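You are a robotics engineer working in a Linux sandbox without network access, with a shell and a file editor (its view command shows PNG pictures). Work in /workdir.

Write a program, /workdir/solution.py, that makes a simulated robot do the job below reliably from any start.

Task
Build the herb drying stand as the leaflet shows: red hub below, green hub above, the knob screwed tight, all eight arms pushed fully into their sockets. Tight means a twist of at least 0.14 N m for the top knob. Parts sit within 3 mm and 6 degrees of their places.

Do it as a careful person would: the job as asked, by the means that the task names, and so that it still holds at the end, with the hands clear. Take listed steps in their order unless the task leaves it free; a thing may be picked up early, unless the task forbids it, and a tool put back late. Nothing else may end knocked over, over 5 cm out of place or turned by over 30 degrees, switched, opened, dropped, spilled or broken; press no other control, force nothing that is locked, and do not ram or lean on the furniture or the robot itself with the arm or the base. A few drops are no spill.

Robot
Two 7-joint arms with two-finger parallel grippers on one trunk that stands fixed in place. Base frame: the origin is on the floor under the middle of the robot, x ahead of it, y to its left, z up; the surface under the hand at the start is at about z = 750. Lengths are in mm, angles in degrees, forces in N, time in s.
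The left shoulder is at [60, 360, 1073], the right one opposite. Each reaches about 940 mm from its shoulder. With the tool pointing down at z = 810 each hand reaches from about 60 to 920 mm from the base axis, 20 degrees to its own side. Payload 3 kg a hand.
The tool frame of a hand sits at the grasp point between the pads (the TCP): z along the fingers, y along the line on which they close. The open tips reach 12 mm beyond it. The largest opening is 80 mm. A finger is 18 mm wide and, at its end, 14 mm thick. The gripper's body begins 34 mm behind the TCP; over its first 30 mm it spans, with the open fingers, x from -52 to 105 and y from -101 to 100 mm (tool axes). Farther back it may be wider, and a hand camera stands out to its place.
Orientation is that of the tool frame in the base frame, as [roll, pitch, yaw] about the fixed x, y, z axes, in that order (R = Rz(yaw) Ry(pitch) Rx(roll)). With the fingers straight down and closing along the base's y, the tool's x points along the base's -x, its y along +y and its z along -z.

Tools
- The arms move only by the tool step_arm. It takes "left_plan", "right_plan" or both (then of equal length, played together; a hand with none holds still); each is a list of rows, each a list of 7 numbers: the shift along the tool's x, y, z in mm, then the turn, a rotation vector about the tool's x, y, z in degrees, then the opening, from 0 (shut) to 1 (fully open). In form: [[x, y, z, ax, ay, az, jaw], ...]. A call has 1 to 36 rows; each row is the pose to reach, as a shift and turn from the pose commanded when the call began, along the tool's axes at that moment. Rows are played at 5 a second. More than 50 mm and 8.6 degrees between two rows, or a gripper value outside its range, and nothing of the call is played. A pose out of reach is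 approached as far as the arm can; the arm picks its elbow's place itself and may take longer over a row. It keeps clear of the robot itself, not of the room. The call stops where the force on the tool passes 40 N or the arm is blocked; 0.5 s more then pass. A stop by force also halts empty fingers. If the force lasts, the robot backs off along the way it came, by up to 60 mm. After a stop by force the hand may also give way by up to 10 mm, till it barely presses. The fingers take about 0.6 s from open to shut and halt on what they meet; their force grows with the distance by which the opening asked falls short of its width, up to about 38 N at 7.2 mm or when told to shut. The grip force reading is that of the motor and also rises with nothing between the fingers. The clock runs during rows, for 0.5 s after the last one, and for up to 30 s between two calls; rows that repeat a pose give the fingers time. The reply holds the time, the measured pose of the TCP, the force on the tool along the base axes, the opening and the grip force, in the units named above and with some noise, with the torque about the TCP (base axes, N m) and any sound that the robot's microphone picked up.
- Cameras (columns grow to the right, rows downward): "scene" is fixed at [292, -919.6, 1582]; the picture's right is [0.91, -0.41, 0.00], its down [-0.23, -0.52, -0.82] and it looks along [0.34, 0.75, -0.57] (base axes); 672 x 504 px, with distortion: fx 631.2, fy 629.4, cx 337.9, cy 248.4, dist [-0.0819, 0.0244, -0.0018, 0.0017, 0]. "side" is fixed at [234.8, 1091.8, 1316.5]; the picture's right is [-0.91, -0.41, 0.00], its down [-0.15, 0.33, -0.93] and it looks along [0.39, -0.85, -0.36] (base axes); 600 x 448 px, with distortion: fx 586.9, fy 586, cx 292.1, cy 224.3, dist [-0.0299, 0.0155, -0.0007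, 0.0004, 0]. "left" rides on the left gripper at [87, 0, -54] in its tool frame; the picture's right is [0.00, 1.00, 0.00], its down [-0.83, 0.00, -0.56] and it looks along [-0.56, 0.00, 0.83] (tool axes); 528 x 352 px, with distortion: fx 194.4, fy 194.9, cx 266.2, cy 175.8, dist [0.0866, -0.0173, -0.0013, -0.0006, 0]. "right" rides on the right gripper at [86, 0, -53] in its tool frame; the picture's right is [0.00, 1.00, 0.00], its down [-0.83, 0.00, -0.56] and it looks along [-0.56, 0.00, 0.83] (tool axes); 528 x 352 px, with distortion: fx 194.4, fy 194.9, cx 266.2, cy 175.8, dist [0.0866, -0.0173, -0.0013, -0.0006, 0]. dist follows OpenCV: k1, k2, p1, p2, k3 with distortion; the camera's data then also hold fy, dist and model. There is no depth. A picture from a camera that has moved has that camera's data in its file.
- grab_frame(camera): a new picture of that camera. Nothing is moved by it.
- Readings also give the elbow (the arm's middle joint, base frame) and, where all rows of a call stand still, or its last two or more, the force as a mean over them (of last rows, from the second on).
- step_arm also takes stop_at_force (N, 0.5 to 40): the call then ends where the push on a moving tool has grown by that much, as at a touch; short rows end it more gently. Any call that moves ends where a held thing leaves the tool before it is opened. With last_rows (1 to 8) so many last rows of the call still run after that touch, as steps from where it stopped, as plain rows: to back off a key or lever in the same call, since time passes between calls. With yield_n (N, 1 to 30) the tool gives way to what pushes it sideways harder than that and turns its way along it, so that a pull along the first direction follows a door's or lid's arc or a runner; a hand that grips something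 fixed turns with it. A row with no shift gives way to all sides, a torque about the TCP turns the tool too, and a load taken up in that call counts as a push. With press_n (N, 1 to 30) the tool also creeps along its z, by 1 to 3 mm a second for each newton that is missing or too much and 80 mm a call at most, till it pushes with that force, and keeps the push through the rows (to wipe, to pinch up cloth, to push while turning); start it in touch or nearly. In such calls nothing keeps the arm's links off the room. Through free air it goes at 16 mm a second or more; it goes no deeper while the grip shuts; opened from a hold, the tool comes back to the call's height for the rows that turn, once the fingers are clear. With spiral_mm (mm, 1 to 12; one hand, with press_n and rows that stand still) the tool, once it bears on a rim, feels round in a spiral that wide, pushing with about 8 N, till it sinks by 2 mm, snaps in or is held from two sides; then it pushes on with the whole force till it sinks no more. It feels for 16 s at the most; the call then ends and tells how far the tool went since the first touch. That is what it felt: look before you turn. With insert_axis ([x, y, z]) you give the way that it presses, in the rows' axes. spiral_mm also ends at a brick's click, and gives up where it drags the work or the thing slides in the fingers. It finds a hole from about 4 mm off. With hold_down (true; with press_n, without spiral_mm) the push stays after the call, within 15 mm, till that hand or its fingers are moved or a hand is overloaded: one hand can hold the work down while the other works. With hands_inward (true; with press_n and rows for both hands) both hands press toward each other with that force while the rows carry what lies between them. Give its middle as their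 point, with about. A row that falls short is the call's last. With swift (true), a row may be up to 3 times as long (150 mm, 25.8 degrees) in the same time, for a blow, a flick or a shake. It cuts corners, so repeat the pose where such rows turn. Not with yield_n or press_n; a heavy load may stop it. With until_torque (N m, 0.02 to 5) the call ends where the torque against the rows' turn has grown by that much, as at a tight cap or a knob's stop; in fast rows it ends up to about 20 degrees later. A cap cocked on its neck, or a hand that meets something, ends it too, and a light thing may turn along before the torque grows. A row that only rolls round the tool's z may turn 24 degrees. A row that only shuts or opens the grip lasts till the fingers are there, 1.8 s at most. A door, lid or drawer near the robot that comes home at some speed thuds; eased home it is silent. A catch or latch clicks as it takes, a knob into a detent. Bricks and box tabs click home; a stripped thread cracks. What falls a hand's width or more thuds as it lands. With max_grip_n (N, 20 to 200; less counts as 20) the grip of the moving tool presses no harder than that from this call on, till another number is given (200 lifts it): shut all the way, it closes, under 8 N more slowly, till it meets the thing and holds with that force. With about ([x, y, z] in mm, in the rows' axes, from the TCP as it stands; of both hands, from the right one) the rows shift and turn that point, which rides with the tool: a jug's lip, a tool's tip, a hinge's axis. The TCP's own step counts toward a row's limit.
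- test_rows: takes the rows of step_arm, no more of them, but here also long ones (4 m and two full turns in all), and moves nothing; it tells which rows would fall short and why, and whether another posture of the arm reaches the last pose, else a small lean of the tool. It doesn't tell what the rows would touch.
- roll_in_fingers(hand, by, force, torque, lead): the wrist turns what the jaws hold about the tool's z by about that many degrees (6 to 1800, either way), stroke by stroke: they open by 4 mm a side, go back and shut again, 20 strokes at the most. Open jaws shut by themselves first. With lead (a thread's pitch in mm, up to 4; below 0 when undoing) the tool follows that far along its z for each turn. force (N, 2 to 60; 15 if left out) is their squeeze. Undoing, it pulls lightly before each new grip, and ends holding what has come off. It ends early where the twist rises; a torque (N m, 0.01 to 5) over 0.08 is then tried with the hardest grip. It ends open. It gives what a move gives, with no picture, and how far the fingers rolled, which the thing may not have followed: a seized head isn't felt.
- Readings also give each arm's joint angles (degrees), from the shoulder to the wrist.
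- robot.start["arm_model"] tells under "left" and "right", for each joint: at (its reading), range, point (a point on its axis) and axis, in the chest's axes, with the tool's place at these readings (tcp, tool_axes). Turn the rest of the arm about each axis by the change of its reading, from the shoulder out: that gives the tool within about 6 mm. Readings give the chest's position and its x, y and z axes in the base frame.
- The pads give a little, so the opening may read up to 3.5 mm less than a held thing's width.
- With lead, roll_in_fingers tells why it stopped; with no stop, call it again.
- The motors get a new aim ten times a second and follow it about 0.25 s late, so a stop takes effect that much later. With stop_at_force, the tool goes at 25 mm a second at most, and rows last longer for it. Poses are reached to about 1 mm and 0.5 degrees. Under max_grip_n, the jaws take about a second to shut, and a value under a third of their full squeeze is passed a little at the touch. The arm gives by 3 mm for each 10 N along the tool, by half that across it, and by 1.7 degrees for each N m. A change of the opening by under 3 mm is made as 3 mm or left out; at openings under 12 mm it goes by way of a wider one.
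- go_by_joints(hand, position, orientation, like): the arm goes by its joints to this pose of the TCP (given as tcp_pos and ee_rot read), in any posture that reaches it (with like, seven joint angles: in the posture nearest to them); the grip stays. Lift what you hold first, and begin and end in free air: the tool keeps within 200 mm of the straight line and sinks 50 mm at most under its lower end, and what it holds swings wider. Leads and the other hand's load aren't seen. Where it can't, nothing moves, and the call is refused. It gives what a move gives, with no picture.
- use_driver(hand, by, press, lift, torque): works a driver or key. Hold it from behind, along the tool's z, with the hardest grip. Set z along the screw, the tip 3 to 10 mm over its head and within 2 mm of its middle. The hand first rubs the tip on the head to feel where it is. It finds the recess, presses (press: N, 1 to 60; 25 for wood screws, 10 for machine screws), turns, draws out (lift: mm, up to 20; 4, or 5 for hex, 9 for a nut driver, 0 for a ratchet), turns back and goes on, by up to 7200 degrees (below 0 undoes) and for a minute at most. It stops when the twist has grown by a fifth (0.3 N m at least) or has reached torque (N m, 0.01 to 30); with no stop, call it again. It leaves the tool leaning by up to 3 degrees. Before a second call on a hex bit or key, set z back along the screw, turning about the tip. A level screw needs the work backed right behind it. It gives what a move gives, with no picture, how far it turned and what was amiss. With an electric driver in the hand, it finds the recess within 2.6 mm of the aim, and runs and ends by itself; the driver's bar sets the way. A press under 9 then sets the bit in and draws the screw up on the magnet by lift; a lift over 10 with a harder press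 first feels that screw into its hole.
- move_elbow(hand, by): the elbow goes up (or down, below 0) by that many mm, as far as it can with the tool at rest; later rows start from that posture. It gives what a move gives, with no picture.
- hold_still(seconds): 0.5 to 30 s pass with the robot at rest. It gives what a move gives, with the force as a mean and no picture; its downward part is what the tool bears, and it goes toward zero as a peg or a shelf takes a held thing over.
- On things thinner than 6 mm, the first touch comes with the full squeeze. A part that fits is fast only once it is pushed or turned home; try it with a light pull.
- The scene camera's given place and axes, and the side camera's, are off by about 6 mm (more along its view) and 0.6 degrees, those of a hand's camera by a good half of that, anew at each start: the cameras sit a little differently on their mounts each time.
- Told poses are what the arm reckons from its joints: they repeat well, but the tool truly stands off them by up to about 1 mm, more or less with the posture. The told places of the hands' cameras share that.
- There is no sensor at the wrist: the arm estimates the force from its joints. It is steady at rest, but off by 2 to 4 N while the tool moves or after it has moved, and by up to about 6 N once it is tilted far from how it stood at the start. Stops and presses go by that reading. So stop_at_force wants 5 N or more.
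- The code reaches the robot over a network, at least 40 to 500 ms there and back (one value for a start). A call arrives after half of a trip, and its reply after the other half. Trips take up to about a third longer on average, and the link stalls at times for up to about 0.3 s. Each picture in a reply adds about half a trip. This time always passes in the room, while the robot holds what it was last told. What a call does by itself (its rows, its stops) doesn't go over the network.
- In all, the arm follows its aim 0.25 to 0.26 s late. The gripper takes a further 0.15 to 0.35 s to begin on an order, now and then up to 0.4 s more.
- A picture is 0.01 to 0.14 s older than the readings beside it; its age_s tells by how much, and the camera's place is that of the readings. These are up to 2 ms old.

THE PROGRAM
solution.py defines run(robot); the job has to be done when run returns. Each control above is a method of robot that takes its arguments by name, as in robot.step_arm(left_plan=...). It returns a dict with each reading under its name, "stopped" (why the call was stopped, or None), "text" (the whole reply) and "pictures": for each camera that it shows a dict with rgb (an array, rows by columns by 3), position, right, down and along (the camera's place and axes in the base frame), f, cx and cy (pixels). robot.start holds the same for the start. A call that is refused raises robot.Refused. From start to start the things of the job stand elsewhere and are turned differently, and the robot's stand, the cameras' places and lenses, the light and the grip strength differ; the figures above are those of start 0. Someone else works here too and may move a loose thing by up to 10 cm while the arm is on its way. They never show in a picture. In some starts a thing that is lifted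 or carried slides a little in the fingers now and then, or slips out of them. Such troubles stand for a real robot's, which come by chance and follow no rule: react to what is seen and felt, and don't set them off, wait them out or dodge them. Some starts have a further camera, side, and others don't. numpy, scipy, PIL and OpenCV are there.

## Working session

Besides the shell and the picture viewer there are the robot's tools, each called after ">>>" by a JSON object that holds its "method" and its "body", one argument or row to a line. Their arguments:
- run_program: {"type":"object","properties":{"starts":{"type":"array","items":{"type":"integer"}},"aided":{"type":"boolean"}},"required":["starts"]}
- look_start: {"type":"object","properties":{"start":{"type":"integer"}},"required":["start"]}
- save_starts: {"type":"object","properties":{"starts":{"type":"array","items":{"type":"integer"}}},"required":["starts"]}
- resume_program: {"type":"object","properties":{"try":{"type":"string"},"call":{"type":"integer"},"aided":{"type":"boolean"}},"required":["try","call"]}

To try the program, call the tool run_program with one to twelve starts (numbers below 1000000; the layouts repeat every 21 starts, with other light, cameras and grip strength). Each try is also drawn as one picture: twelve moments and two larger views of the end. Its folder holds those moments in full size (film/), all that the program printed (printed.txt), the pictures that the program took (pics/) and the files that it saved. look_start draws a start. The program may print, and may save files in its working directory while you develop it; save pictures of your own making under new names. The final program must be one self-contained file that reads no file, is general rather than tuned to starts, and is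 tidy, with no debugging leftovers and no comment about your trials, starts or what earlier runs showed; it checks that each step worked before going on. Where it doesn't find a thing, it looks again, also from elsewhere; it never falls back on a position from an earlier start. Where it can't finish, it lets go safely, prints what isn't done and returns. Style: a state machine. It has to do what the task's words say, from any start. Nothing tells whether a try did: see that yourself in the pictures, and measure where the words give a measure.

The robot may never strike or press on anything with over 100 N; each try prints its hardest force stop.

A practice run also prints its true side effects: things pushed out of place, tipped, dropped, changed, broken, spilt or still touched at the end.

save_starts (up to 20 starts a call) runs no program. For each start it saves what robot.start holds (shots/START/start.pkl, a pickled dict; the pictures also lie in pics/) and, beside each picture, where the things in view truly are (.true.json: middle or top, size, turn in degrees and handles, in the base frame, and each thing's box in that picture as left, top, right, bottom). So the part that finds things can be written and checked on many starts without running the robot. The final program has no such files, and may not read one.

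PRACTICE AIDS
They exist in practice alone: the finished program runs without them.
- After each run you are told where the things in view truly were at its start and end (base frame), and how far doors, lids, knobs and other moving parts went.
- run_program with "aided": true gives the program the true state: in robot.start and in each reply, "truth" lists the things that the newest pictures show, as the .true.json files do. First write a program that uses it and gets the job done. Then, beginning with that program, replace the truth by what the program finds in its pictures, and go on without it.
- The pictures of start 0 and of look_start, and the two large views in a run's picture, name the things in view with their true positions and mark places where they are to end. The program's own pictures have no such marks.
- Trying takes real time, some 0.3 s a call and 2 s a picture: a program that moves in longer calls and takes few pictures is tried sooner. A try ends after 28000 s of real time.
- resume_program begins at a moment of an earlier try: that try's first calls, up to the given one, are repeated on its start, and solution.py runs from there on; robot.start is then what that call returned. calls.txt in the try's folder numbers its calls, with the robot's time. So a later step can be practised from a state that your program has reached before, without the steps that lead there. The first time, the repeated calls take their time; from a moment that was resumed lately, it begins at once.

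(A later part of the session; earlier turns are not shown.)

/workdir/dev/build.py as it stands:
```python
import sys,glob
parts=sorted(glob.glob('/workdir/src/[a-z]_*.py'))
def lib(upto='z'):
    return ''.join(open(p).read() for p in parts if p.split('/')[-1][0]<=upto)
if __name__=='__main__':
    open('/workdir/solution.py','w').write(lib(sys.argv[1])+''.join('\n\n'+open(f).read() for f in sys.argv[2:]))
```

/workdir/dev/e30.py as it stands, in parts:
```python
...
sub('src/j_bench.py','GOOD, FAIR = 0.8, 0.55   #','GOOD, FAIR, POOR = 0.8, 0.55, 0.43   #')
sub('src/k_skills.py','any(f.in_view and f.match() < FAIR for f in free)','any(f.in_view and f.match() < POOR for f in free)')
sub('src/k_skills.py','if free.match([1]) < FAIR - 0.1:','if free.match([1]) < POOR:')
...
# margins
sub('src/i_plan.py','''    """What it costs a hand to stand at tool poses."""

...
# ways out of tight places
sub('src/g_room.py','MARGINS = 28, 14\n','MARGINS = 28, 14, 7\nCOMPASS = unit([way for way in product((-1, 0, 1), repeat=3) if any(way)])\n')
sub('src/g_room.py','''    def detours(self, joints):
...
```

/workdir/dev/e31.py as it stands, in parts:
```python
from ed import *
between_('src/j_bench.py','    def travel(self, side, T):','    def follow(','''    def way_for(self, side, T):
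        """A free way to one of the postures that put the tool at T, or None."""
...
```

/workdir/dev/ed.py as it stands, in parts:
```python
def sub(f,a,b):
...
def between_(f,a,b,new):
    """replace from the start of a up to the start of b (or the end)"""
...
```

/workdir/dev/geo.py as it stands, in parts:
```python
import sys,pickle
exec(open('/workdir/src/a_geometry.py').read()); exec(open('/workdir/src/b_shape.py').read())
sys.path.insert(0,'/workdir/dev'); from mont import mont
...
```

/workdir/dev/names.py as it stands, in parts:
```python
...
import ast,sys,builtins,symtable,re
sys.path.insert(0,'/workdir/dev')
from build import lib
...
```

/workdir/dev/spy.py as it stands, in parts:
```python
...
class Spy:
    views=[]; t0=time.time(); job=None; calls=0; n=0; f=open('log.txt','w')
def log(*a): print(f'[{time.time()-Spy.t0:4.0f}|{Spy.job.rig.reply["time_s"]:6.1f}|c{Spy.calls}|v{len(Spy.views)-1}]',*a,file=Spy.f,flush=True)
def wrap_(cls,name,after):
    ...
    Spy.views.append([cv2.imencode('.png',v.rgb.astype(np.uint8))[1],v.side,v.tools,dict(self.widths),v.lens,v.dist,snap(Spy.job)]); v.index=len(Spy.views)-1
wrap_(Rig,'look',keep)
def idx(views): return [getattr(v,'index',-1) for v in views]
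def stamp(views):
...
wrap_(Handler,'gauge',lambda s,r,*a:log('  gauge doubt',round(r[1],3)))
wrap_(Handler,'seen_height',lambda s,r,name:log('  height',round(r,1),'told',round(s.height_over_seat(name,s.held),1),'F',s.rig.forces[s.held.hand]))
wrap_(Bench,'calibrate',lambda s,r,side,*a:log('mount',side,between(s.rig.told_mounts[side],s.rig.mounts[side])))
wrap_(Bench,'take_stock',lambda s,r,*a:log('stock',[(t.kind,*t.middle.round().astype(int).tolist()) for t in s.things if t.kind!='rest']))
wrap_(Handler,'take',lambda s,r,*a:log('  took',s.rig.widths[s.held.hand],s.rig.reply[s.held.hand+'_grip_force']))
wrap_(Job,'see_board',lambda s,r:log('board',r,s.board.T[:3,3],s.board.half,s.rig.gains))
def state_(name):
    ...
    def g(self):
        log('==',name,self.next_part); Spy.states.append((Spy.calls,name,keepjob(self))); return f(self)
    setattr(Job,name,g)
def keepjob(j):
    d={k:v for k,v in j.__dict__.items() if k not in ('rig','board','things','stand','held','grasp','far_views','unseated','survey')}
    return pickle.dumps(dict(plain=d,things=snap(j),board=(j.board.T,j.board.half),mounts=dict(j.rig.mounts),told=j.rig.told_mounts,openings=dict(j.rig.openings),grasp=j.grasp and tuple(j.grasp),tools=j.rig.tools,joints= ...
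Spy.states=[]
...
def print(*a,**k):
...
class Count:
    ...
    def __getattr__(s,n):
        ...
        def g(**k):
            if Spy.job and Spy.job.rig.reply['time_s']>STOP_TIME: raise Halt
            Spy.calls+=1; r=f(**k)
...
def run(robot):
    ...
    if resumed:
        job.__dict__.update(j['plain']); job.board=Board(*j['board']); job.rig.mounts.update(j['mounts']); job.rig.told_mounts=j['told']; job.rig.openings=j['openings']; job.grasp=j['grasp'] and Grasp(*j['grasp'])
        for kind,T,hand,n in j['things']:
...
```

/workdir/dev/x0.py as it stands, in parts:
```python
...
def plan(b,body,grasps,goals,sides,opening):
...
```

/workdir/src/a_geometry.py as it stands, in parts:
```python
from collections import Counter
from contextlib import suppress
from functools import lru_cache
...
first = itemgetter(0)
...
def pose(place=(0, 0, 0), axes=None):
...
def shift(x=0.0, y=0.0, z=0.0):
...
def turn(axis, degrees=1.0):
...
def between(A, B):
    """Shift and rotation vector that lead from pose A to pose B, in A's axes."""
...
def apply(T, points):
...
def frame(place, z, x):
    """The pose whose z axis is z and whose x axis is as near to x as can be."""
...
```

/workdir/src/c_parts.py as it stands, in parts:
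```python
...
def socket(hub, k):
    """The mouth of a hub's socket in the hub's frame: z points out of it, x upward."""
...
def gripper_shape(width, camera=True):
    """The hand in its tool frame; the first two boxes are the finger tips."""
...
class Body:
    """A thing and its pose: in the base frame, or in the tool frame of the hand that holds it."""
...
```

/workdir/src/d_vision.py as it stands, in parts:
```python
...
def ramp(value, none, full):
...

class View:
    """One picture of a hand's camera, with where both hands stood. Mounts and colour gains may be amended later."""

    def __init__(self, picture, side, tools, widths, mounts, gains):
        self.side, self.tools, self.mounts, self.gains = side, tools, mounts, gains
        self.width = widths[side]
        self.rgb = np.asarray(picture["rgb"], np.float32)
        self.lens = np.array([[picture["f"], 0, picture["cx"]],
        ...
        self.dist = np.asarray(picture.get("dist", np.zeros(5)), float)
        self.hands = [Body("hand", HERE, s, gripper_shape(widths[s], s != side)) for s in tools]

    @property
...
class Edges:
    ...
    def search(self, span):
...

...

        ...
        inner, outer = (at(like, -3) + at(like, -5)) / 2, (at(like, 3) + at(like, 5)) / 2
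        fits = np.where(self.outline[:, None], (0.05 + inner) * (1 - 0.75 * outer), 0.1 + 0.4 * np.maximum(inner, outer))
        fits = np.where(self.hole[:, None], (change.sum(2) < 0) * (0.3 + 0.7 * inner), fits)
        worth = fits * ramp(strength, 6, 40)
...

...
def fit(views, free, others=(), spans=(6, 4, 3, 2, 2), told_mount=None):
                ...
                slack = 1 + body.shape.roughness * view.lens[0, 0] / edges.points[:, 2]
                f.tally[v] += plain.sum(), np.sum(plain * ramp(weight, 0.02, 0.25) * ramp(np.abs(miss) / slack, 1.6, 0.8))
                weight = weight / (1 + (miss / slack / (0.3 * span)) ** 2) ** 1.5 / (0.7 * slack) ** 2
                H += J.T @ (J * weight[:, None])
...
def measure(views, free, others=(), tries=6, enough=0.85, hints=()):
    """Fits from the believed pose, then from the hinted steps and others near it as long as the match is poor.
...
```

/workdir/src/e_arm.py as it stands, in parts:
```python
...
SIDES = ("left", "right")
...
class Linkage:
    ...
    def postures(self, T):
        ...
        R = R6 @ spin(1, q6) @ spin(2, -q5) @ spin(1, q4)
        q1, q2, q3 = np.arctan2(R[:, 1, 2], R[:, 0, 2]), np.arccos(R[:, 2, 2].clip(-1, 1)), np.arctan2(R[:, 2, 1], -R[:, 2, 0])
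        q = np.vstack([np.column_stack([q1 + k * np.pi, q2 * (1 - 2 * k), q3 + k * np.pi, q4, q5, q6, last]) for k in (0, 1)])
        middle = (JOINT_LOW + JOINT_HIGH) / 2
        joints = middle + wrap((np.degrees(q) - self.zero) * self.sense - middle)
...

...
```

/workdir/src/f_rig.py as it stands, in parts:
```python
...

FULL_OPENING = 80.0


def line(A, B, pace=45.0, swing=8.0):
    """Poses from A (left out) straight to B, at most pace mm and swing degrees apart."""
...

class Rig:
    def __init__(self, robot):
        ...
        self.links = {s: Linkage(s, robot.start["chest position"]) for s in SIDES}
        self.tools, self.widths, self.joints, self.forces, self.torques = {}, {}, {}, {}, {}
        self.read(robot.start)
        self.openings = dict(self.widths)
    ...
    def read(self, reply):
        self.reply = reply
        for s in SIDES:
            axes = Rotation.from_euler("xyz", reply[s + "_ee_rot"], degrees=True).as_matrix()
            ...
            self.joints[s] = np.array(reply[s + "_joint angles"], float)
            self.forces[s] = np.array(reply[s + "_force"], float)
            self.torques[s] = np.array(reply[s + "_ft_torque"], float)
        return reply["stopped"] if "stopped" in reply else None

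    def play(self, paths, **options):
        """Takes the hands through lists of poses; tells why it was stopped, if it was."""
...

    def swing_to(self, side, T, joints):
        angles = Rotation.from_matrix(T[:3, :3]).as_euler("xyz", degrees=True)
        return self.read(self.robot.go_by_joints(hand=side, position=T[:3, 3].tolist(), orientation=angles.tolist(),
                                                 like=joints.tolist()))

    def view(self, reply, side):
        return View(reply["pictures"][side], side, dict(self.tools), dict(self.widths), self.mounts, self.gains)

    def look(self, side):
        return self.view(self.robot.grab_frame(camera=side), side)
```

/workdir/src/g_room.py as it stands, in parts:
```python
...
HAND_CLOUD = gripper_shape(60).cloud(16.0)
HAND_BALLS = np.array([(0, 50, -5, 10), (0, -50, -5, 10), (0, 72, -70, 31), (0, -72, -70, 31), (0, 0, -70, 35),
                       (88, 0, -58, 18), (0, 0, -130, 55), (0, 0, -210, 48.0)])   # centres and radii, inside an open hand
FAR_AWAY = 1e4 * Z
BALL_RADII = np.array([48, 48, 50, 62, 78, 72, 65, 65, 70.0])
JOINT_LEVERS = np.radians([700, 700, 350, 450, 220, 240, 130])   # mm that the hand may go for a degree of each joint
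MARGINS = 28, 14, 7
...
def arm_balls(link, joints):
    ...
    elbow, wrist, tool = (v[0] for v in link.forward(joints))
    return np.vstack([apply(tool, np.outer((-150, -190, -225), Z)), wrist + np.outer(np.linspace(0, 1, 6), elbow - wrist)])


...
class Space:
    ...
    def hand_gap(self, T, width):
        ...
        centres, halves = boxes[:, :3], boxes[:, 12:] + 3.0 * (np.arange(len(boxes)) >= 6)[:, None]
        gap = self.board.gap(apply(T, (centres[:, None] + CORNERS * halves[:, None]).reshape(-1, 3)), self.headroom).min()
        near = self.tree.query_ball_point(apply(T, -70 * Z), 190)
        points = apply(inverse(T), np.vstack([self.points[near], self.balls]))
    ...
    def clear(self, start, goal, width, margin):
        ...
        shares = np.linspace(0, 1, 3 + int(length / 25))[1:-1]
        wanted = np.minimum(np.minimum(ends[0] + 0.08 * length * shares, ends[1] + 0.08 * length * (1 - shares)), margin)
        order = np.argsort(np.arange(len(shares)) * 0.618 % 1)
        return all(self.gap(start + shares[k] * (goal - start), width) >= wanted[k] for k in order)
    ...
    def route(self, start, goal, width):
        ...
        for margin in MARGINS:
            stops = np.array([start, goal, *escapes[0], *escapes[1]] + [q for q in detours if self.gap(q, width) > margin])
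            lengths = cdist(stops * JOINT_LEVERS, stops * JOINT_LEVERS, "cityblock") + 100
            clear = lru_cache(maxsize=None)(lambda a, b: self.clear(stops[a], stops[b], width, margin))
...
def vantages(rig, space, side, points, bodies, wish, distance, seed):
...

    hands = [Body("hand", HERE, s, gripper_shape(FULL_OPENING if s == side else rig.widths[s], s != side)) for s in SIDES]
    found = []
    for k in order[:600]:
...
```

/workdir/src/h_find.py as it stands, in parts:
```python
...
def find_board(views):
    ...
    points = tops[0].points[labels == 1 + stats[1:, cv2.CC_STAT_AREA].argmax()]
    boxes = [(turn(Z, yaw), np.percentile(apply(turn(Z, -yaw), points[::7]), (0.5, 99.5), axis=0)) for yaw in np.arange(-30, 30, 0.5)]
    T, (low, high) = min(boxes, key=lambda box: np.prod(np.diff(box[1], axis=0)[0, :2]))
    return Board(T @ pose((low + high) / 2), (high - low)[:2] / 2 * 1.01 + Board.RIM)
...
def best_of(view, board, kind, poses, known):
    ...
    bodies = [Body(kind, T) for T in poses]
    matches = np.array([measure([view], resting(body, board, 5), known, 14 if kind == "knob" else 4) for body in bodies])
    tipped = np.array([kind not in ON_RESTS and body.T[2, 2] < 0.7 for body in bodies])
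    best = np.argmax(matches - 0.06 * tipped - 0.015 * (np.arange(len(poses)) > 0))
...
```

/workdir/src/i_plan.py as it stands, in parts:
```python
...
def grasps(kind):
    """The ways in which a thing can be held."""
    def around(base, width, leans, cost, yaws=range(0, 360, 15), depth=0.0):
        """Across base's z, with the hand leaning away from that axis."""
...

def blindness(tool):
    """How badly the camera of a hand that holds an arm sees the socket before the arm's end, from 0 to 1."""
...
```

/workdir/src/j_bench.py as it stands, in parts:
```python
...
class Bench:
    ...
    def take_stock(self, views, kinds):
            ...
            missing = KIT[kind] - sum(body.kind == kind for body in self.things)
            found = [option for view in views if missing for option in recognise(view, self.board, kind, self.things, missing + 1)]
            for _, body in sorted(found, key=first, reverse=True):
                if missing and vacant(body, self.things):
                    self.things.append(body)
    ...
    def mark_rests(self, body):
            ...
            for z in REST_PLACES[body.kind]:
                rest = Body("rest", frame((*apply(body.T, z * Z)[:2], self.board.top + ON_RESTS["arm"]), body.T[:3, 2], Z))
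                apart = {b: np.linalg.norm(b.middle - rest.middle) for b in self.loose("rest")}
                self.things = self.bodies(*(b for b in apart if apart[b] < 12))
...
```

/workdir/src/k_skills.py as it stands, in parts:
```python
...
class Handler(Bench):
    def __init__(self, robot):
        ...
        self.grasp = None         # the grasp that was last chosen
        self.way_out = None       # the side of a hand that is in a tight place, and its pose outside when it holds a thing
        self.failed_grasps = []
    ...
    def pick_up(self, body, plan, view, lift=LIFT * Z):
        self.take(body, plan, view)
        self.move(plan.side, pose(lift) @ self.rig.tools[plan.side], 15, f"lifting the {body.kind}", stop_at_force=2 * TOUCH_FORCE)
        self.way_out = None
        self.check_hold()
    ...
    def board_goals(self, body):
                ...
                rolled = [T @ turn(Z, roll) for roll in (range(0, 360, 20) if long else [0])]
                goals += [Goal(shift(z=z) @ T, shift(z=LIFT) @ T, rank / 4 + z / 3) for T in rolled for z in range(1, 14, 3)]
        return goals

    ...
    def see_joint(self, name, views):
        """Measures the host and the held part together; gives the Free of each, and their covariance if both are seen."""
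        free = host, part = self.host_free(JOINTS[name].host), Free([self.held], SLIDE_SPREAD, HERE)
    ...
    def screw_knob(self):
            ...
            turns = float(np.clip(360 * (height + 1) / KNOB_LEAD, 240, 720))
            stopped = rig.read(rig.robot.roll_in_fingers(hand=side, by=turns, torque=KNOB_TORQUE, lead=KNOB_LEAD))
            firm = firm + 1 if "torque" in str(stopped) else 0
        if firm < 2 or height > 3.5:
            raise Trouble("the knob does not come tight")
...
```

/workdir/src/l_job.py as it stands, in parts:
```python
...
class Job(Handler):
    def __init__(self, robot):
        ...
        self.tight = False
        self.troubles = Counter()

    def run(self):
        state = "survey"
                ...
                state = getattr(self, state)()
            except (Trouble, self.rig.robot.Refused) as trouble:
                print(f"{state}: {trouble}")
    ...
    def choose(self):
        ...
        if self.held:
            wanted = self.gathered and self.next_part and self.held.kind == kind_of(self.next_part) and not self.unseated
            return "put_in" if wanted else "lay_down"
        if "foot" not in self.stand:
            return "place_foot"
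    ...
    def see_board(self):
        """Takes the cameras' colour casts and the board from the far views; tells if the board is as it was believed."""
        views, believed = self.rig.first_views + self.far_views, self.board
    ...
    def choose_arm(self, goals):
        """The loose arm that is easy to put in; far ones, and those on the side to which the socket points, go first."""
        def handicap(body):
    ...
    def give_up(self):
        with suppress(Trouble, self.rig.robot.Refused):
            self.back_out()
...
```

```bash
cd /workdir && cp -r src src_bak_0435 && cat > /tmp/e3.py <<'E'
import sys; sys.path.insert(0,'/workdir/dev')
from ed import *
sub('src/a_geometry.py','from collections import Counter\n','''"""Builds the herb drying stand in the leaflet's order: post, red hub, spacer, green hub, knob, then the eight arms.

Every part is known by its shape and colour. The hands' cameras find the parts, and measure their poses by fitting
those shapes to the edges in the pictures. One hand holds a part while the other one looks at the joint from the side.
The state machine is the class Job at the end.
"""

from collections import Counter
''')
sub('src/d_vision.py','''        fits = np.where(self.outline[:, None], (0.05 + inner) * (1 - 0.75 * outer), 0.1 + 0.4 * np.maximum(inner, outer))
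''','''        fits = 0.1 + 0.4 * np.maximum(inner, outer)
        fits = np.where(self.outline[:, None], (0.05 + inner) * (1 - 0.75 * outer), fits)
''')
sub('src/d_vision.py','''                f.tally[v] += plain.sum(), np.sum(plain * ramp(weight, 0.02, 0.25) * ramp(np.abs(miss) / slack, 1.6, 0.8))
''','''                found = ramp(weight, 0.02, 0.25) * ramp(np.abs(miss) / slack, 1.6, 0.8)
                f.tally[v] += plain.sum(), found[plain].sum()
''')
sub('src/e_arm.py','''        q1, q2, q3 = np.arctan2(R[:, 1, 2], R[:, 0, 2]), np.arccos(R[:, 2, 2].clip(-1, 1)), np.arctan2(R[:, 2, 1], -R[:, 2, 0])
        q = np.vstack([np.column_stack([q1 + k * np.pi, q2 * (1 - 2 * k), q3 + k * np.pi, q4, q5, q6, last]) for k in (0, 1)])
''','''        q1, q3 = np.arctan2(R[:, 1, 2], R[:, 0, 2]), np.arctan2(R[:, 2, 1], -R[:, 2, 0])
        q2 = np.arccos(R[:, 2, 2].clip(-1, 1))
        q = np.hstack([(q1, q2, q3, q4, q5, q6, last), (q1 + np.pi, -q2, q3 + np.pi, q4, q5, q6, last)]).T
''')
between_('src/f_rig.py','    def play(','    def swing_to','''    def jaw(self, side):
        return float(np.clip(self.openings[side] / FULL_OPENING, 0, 1))

    def play(self, side, path, **options):
        """Takes a hand through a list of poses; tells why it was stopped, if it was."""
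        for begin in range(0, len(path), ROWS_PER_CALL):
            start = self.tools[side] if begin == 0 else path[begin - 1]
            rows = [[*map(float, between(start, T)), self.jaw(side)] for T in path[begin:begin + ROWS_PER_CALL]]
            if stopped := self.read(self.robot.step_arm(**{side + "_plan": rows}, **options)):
                return stopped
        return None

    def go(self, side, T, pace, swing=8.0, **options):
        return self.play(side, line(self.tools[side], T, pace, swing), **options)

    def grip(self, side, opening):
        self.openings[side] = opening
        self.read(self.robot.step_arm(**{side + "_plan": [[0.0] * 6 + [self.jaw(side)]] * 2}))

''')
sub('src/f_rig.py','FULL_OPENING = 80.0\n','FULL_OPENING = 80.0\nROWS_PER_CALL = 20\n')
sub('src/f_rig.py','def line(A, B, pace=45.0, swing=8.0):','def line(A, B, pace, swing=8.0):')
sub('src/f_rig.py','''        self.tools, self.widths, self.joints, self.forces, self.torques = {}, {}, {}, {}, {}
''','''        self.tools, self.widths, self.joints = {}, {}, {}
''')
sub('src/f_rig.py','''        self.reply = reply
''','''        """Notes the readings of a reply; gives why the call was stopped, if it was."""
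''')
sub('src/f_rig.py','''            self.forces[s] = np.array(reply[s + "_force"], float)
            self.torques[s] = np.array(reply[s + "_ft_torque"], float)
        return reply["stopped"] if "stopped" in reply else None
''','''        return reply.get("stopped")
''')
sub('src/f_rig.py','''        return self.read(self.robot.go_by_joints(hand=side, position=T[:3, 3].tolist(), orientation=angles.tolist(),
                                                 like=joints.tolist()))
''','''        return self.read(self.robot.go_by_joints(hand=side, position=T[:3, 3].tolist(), orientation=angles.tolist(),
                                                 like=joints.tolist()))

    def roll(self, side, degrees, torque, lead):
        """Rolls what lies between the fingers; tells if the twist rose to that torque."""
        return "torque" in str(self.read(self.robot.roll_in_fingers(hand=side, by=degrees, torque=torque, lead=lead)))
''')
import re
for f in ('j_bench','k_skills','l_job'):
    p=f'/workdir/src/{f}.py'; s=open(p).read()
    s=re.sub(r'rig\.grip\(\{(\w+): ([^}]*)\}\)',r'rig.grip(\1, \2)',s)
    s=re.sub(r'rig\.go\(\{(\w+): ([^}]*)\}',r'rig.go(\1, \2',s)
    s=re.sub(r'rig\.play\(\{([\w.]+): ([^}]*)\}',r'rig.play(\1, \2',s)
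    open(p,'w').write(s)
sub('src/k_skills.py','''            stopped = rig.read(rig.robot.roll_in_fingers(hand=side, by=turns, torque=KNOB_TORQUE, lead=KNOB_LEAD))
            firm = firm + 1 if "torque" in str(stopped) else 0
''','''            firm = firm + 1 if rig.roll(side, turns, KNOB_TORQUE, KNOB_LEAD) else 0
''')
sub('src/g_room.py','''HAND_BALLS = np.array([(0, 50, -5, 10), (0, -50, -5, 10), (0, 72, -70, 31), (0, -72, -70, 31), (0, 0, -70, 35),
                       (88, 0, -58, 18), (0, 0, -130, 55), (0, 0, -210, 48.0)])   # centres and radii, inside an open hand
FAR_AWAY = 1e4 * Z
BALL_RADII = np.array([48, 48, 50, 62, 78, 72, 65, 65, 70.0])
''','''# Centres and radii of balls that lie inside an open hand, and the radii of those that cover an arm.
HAND_BALLS = np.array([(0, 50, -5, 10), (0, -50, -5, 10), (0, 72, -70, 31), (0, -72, -70, 31), (0, 0, -70, 35),
                       (88, 0, -58, 18), (0, 0, -130, 55), (0, 0, -210, 48.0)])
BALL_RADII = np.array([48, 48, 50, 62, 78, 72, 65, 65, 70.0])
FAR_AWAY = 1e4 * Z
''')
sub('src/g_room.py','''    return np.vstack([apply(tool, np.outer((-150, -190, -225), Z)), wrist + np.outer(np.linspace(0, 1, 6), elbow - wrist)])
''','''    return np.vstack([apply(tool, np.outer((-150, -190, -225), Z)), np.linspace(wrist, elbow, 6)])
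''')
sub('src/g_room.py','''        gap = self.board.gap(apply(T, (centres[:, None] + CORNERS * halves[:, None]).reshape(-1, 3)), self.headroom).min()
''','''        corners = (centres[:, None] + CORNERS * halves[:, None]).reshape(-1, 3)
        gap = self.board.gap(apply(T, corners), self.headroom).min()
''')
sub('src/g_room.py','''        wanted = np.minimum(np.minimum(ends[0] + 0.08 * length * shares, ends[1] + 0.08 * length * (1 - shares)), margin)
''','''        wanted = np.minimum(ends[0] + 0.08 * length * shares, ends[1] + 0.08 * length * (1 - shares)).clip(max=margin)
''')
sub('src/g_room.py','''            stops = np.array([start, goal, *escapes[0], *escapes[1]] + [q for q in detours if self.gap(q, width) > margin])
''','''            roomy = [q for q in detours if self.gap(q, width) > margin]
            stops = np.array([start, goal, *escapes[0], *escapes[1], *roomy])
''')
sub('src/g_room.py','''    hands = [Body("hand", HERE, s, gripper_shape(FULL_OPENING if s == side else rig.widths[s], s != side)) for s in SIDES]
''','''    hands = hand_bodies({**rig.widths, side: FULL_OPENING}, side)
''')
sub('src/d_vision.py','''        self.hands = [Body("hand", HERE, s, gripper_shape(widths[s], s != side)) for s in tools]
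''','''        self.hands = hand_bodies(widths, side)
''')
sub('src/d_vision.py','''        self.width = widths[side]
''','')
sub('src/d_vision.py','''class View:
''','''def hand_bodies(widths, side):
    """Both hands as things that may block the view of one hand's camera."""
    return [Body("hand", HERE, s, gripper_shape(width, s != side)) for s, width in widths.items()]


class View:
''')
sub('src/h_find.py','''    boxes = [(turn(Z, yaw), np.percentile(apply(turn(Z, -yaw), points[::7]), (0.5, 99.5), axis=0)) for yaw in np.arange(-30, 30, 0.5)]
''','''    turns = [turn(Z, yaw) for yaw in np.arange(-30, 30, 0.5)]
    boxes = [(T, np.percentile(apply(T.T, points[::7]), (0.5, 99.5), axis=0)) for T in turns]
''')
sub('src/h_find.py','''    matches = np.array([measure([view], resting(body, board, 5), known, 14 if kind == "knob" else 4) for body in bodies])
''','''    tries = 14 if kind == "knob" else 4
    matches = np.array([measure([view], resting(body, board, 5), known, tries) for body in bodies])
''')
between_('src/i_plan.py','    def around(base','def blindness','''    def around(base, width, leans, easiest, slack, extra=0.0, yaws=range(0, 360, 15), depth=0.0, power=2):
        """Across base's z, with the hand leaning away from that axis; the cost grows away from the easiest lean."""
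        return [Grasp(base @ turn(Z, yaw) @ turn(Y, sign * lean) @ DOWN @ shift(z=-depth), width,
                      extra + ((lean - easiest) / slack) ** power)
                for yaw, lean in product(yaws, leans) for sign in (1, -1)[:1 + (lean > 0)]]

    if kind in HUBS:
        notches = np.arange(0, 360, 90) + 45 * (kind == "red")
        found = around(shift(z=12), 42.8, np.arange(0, 38, 7.5), 0, 32, yaws=notches, depth=5, power=4)
        loose = around(shift(z=12), 42.8, np.arange(0, 46, 7.5), 0, np.inf, 2.0, notches, depth=8)
        for k, depth in product(range(4), (2, 6)):
            loose += around(socket(kind, k) @ shift(z=-8), 17.6, range(30, 101, 10), 60, 50, 0.6 * depth, depth=depth)
        return found + [grasp._replace(firm=False) for grasp in loose]
    if kind in ("spacer", "knob"):
        base, width = (shift(z=20), 29.4) if kind == "spacer" else (shift(z=18), 27.9)
        shallow = around(base @ shift(z=2), width, range(33, 52, 3), 0, np.inf, 5.0, range(0, 360, 10), depth=5.5)
        return around(base, width, range(0, 76, 15), 0, 55) + shallow
    if kind == "foot":
        return around(shift(z=32), 41.7, range(0, 22, 7), 0, 30)
    if kind == "post":
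        return around(shift(z=88), 21.6, range(55, 106, 10), 85, 35)
    found = []
    for z, (depth, extra) in product((45, 57, 70, 85), ((3, 0), (7.3, 2))):
        found += around(shift(z=z), 11.1, range(40, 121, 10), 75, 45, extra, depth=depth)
    return [grasp._replace(cost=grasp.cost + 4 * blindness(grasp.T)) for grasp in found]


''')
sub('src/j_bench.py','''            found = [option for view in views if missing for option in recognise(view, self.board, kind, self.things, missing + 1)]
''','''            found = [option for view in views if missing
                     for option in recognise(view, self.board, kind, self.things, missing + 1)]
''')
sub('src/j_bench.py','''                rest = Body("rest", frame((*apply(body.T, z * Z)[:2], self.board.top + ON_RESTS["arm"]), body.T[:3, 2], Z))
''','''                place = *apply(body.T, z * Z)[:2], self.board.top + ON_RESTS["arm"]
                rest = Body("rest", frame(place, body.T[:3, 2], Z))
''')
sub('src/k_skills.py','''# the side of a hand that is in a tight place, and its pose outside when it holds a thing''','''# a hand that is in a tight place, and its pose outside if it holds a thing''')
sub('src/k_skills.py','''        self.move(plan.side, pose(lift) @ self.rig.tools[plan.side], 15, f"lifting the {body.kind}", stop_at_force=2 * TOUCH_FORCE)
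''','''        lifted = pose(lift) @ self.rig.tools[plan.side]
        self.move(plan.side, lifted, 15, f"lifting the {body.kind}", stop_at_force=2 * TOUCH_FORCE)
''')
sub('src/k_skills.py','''                goals += [Goal(shift(z=z) @ T, shift(z=LIFT) @ T, rank / 4 + z / 3) for T in rolled for z in range(1, 14, 3)]
''','''                goals += [Goal(shift(z=drop) @ T, shift(z=LIFT) @ T, rank / 4 + drop / 3)
                          for T in rolled for drop in range(1, 14, 3)]
''')
sub('src/k_skills.py','''"""Measures the host and the held part together; gives the Free of each, and their covariance if both are seen."""''','''"""Measures the host and the held part together; gives the Free of each and, if both show, their covariance."""''')
sub('src/l_job.py','''            wanted = self.gathered and self.next_part and self.held.kind == kind_of(self.next_part) and not self.unseated
            return "put_in" if wanted else "lay_down"
''','''            ready = self.gathered and self.next_part and not self.unseated
            return "put_in" if ready and self.held.kind == kind_of(self.next_part) else "lay_down"
''')
sub('src/l_job.py','''"""Takes the cameras' colour casts and the board from the far views; tells if the board is as it was believed."""''','''"""Takes the cameras' colour casts and the board from the far views; tells if the board is as believed."""''')
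sub('src/l_job.py','''"""The loose arm that is easy to put in; far ones, and those on the side to which the socket points, go first."""''','''"""The loose arm that is easy to put in; far ones go first, and those on the side that the socket faces."""''')
sub('src/l_job.py','''        self.troubles = Counter()
''','''        self.troubles = Counter()
        self.setbacks = Trouble, robot.Refused, ValueError, LookupError   # the last two come of empty measurements
''')
sub('src/l_job.py','except (Trouble, self.rig.robot.Refused) as trouble:','except self.setbacks as trouble:')
s=open('/workdir/src/l_job.py').read().replace('suppress(Trouble, self.rig.robot.Refused)','suppress(*self.setbacks)'); open('/workdir/src/l_job.py','w').write(s)
# spy
s=open('/workdir/dev/spy.py').read()
s=s.replace('Spy.job.rig.reply["time_s"]','Spy.reply["time_s"]').replace("Spy.job.rig.reply['time_s']","Spy.reply['time_s']").replace("s.rig.forces[s.held.hand]","Spy.reply[s.held.hand+'_force']").replace("s.rig.reply[","Spy.reply[")
s=s.replace("wrap_(Rig,'look',keep)","wrap_(Rig,'look',keep)\nwrap_(Rig,'read',lambda s,r,reply:setattr(Spy,'reply',reply))")
s=s.replace("'unseated','survey')","'unseated','survey','setbacks')")
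s=s.replace("Spy.states.append((Spy.calls,name,keepjob(self))); return f(self)","Spy.states.append((Spy.calls,name,keepjob(self)))\n        try: return f(self)\n        except (ValueError,LookupError):\n            import traceback; log('BUG',traceback.format_exc()); builtins.print('BUG',traceback.format_exc()[-400:]); raise")
s=s.replace("mounts=dict(j.rig.mounts),told","gains={s:g.copy() for s,g in j.rig.gains.items()},mounts=dict(j.rig.mounts),told")
s=s.replace("job.rig.mounts.update(j['mounts']);","job.rig.mounts.update(j['mounts']); job.rig.gains.update(j.get('gains',{}));")
open('/workdir/dev/spy.py','w').write(s)
E
python3 /tmp/e3.py && python3 dev/names.py && grep -n "rig\.grip\|rig\.go\|rig\.play\|rest=" src/*.py | cut -c1-170
cat > /tmp/t.py <<'E'
import glob,numpy as np
def load(dirn):
    g={}; exec(''.join(open(p).read() for p in sorted(glob.glob(f'/workdir/{dirn}/[a-z]_*.py'))),g); return g
a,b=load('src_bak_0435'),load('src')
for k in a['KIT']:
    A,B=a['grasps'](k),b['grasps'](k)
    print(k,len(A),len(B),max(max(np.abs(x.T-y.T).max(),abs(x.cost-y.cost),abs(x.width-y.width),x.firm!=y.firm) for x,y in zip(A,B)))
la,lb=a['Linkage']('left',(0,0,1073)),b['Linkage']('left',(0,0,1073))
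T=a['shift'](700,100,900)@a['turn']((10,170,30))
print(np.abs(la.postures(T)-lb.postures(T)).max(),len(la.postures(T)))
q=la.postures(T)[3]; print(np.abs(a['arm_balls'](la,q)-b['arm_balls'](lb,q)).max())
E
python3 /tmp/t.py; cd dev;  OMP_NUM_THREADS=1 python3 t27.py 134
```

```text
unused local c hit
unused local side hand_bodies
unused local start play
unused local carried __init__
unused local balls __init__
unused local T shifted
unused local board colour_gains
unused local points find_board
unused local T lying
unused local under spot
unused local tilt spot
unused local rolls recognise
unused local view best_of
unused local board best_of
unused local known best_of
unused local tries best_of
unused local board look_alikes
unused local eye look_alikes
unused local middle look_alikes
unused local base around
unused local width around
unused local easiest around
unused local slack around
unused local extra around
unused local depth around
unused local power around
unused local host seat_goals
unused local axes lambda
unused local skip bodies
unused local kind loose
unused local middle overview
unused local y free_places
unused local rank board_goals
unused local others foot_goals
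unused local axes wish
unused local free leans
unused local edge leans
unused local roll slide
unused local green screw_knob
unused {'in_socket'}
unknown self attrs {'width', 'THICKNESS'}
unused methods set()
long []
2237 lines
src/j_bench.py:110:                stopped = whole and rig.go(side, T, 15, stop_at_force=2 * TOUCH_FORCE)
src/j_bench.py:131:                    self.rig.grip(side, FULL_OPENING)
src/k_skills.py:34:        stopped = self.rig.go(side, T, pace, **options)
src/k_skills.py:45:        rig.grip(side, plan.grasp.opening)
src/k_skills.py:56:        rig.grip(side, 0)
src/k_skills.py:90:        self.rig.grip(side, self.grasp.opening)
src/k_skills.py:106:            if not self.held or outside is None or rig.go(side, outside, 5, stop_at_force=TOUCH_FORCE):
src/k_skills.py:108:                rig.go(side, rig.tools[side] @ shift(z=-APPROACH), 10, stop_at_force=2 * TOUCH_FORCE)
src/k_skills.py:158:        self.rig.go(side, goal.T @ inverse(body.T), 10, stop_at_force=TOUCH_FORCE)
src/k_skills.py:275:        stopped = self.rig.play(self.held.hand, path, stop_at_force=TOUCH_FORCE)
src/k_skills.py:362:        rig.grip(side, grasp.opening)
src/l_job.py:194:                self.rig.go(side, shift(z=-300) @ self.rig.tools[side], 15, stop_at_force=TOUCH_FORCE)
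foot 168 168 0.0
red 3168 3168 0.0
green 3168 3168 0.0
spacer 768 768 0.0
knob 768 768 0.0
post 288 288 0.0
arm 3456 3456 0.0
0.0 80
2.842170943040401e-14
134 [0.98 1.   1.02] [0.96 1.01 1.03] | [0.98 1.   1.02] [0.96 1.01 1.03] [-1. -4.] [151. 418.] [-1. -5.] [151. 418.]
135 [1.06 1.01 0.93] [1.03 1.01 0.97] | [1.06 1.01 0.93] [1.03 1.01 0.97] [-3. -3.] [149. 425.] [-3. -2.] [149. 425.]
136 [1.01 0.98 1.02] [1.01 0.99 1.  ] | [1.01 0.98 1.02] [1.01 0.99 1.  ] [-1.  1.] [148. 425.] [-1.  1.] [148. 425.]
137 [1.01 0.98 1.  ] [1.04 0.99 0.97] | [1.02 0.98 1.  ] [1.05 0.99 0.96] [-2. -3.] [148. 421.] [-2. -3.] [147. 421.]
138 [0.97 1.01 1.02] [1.02 1.   0.98] | [0.97 1.01 1.02] [1.02 1.   0.98] [-4. -5.] [149. 422.] [-4. -4.] [149. 422.]
```

```bash
cd /workdir && python3 dev/build.py z dev/spy.py && python3 -c "import ast;ast.parse(open('solution.py').read())"
```

```text
(no output)
```

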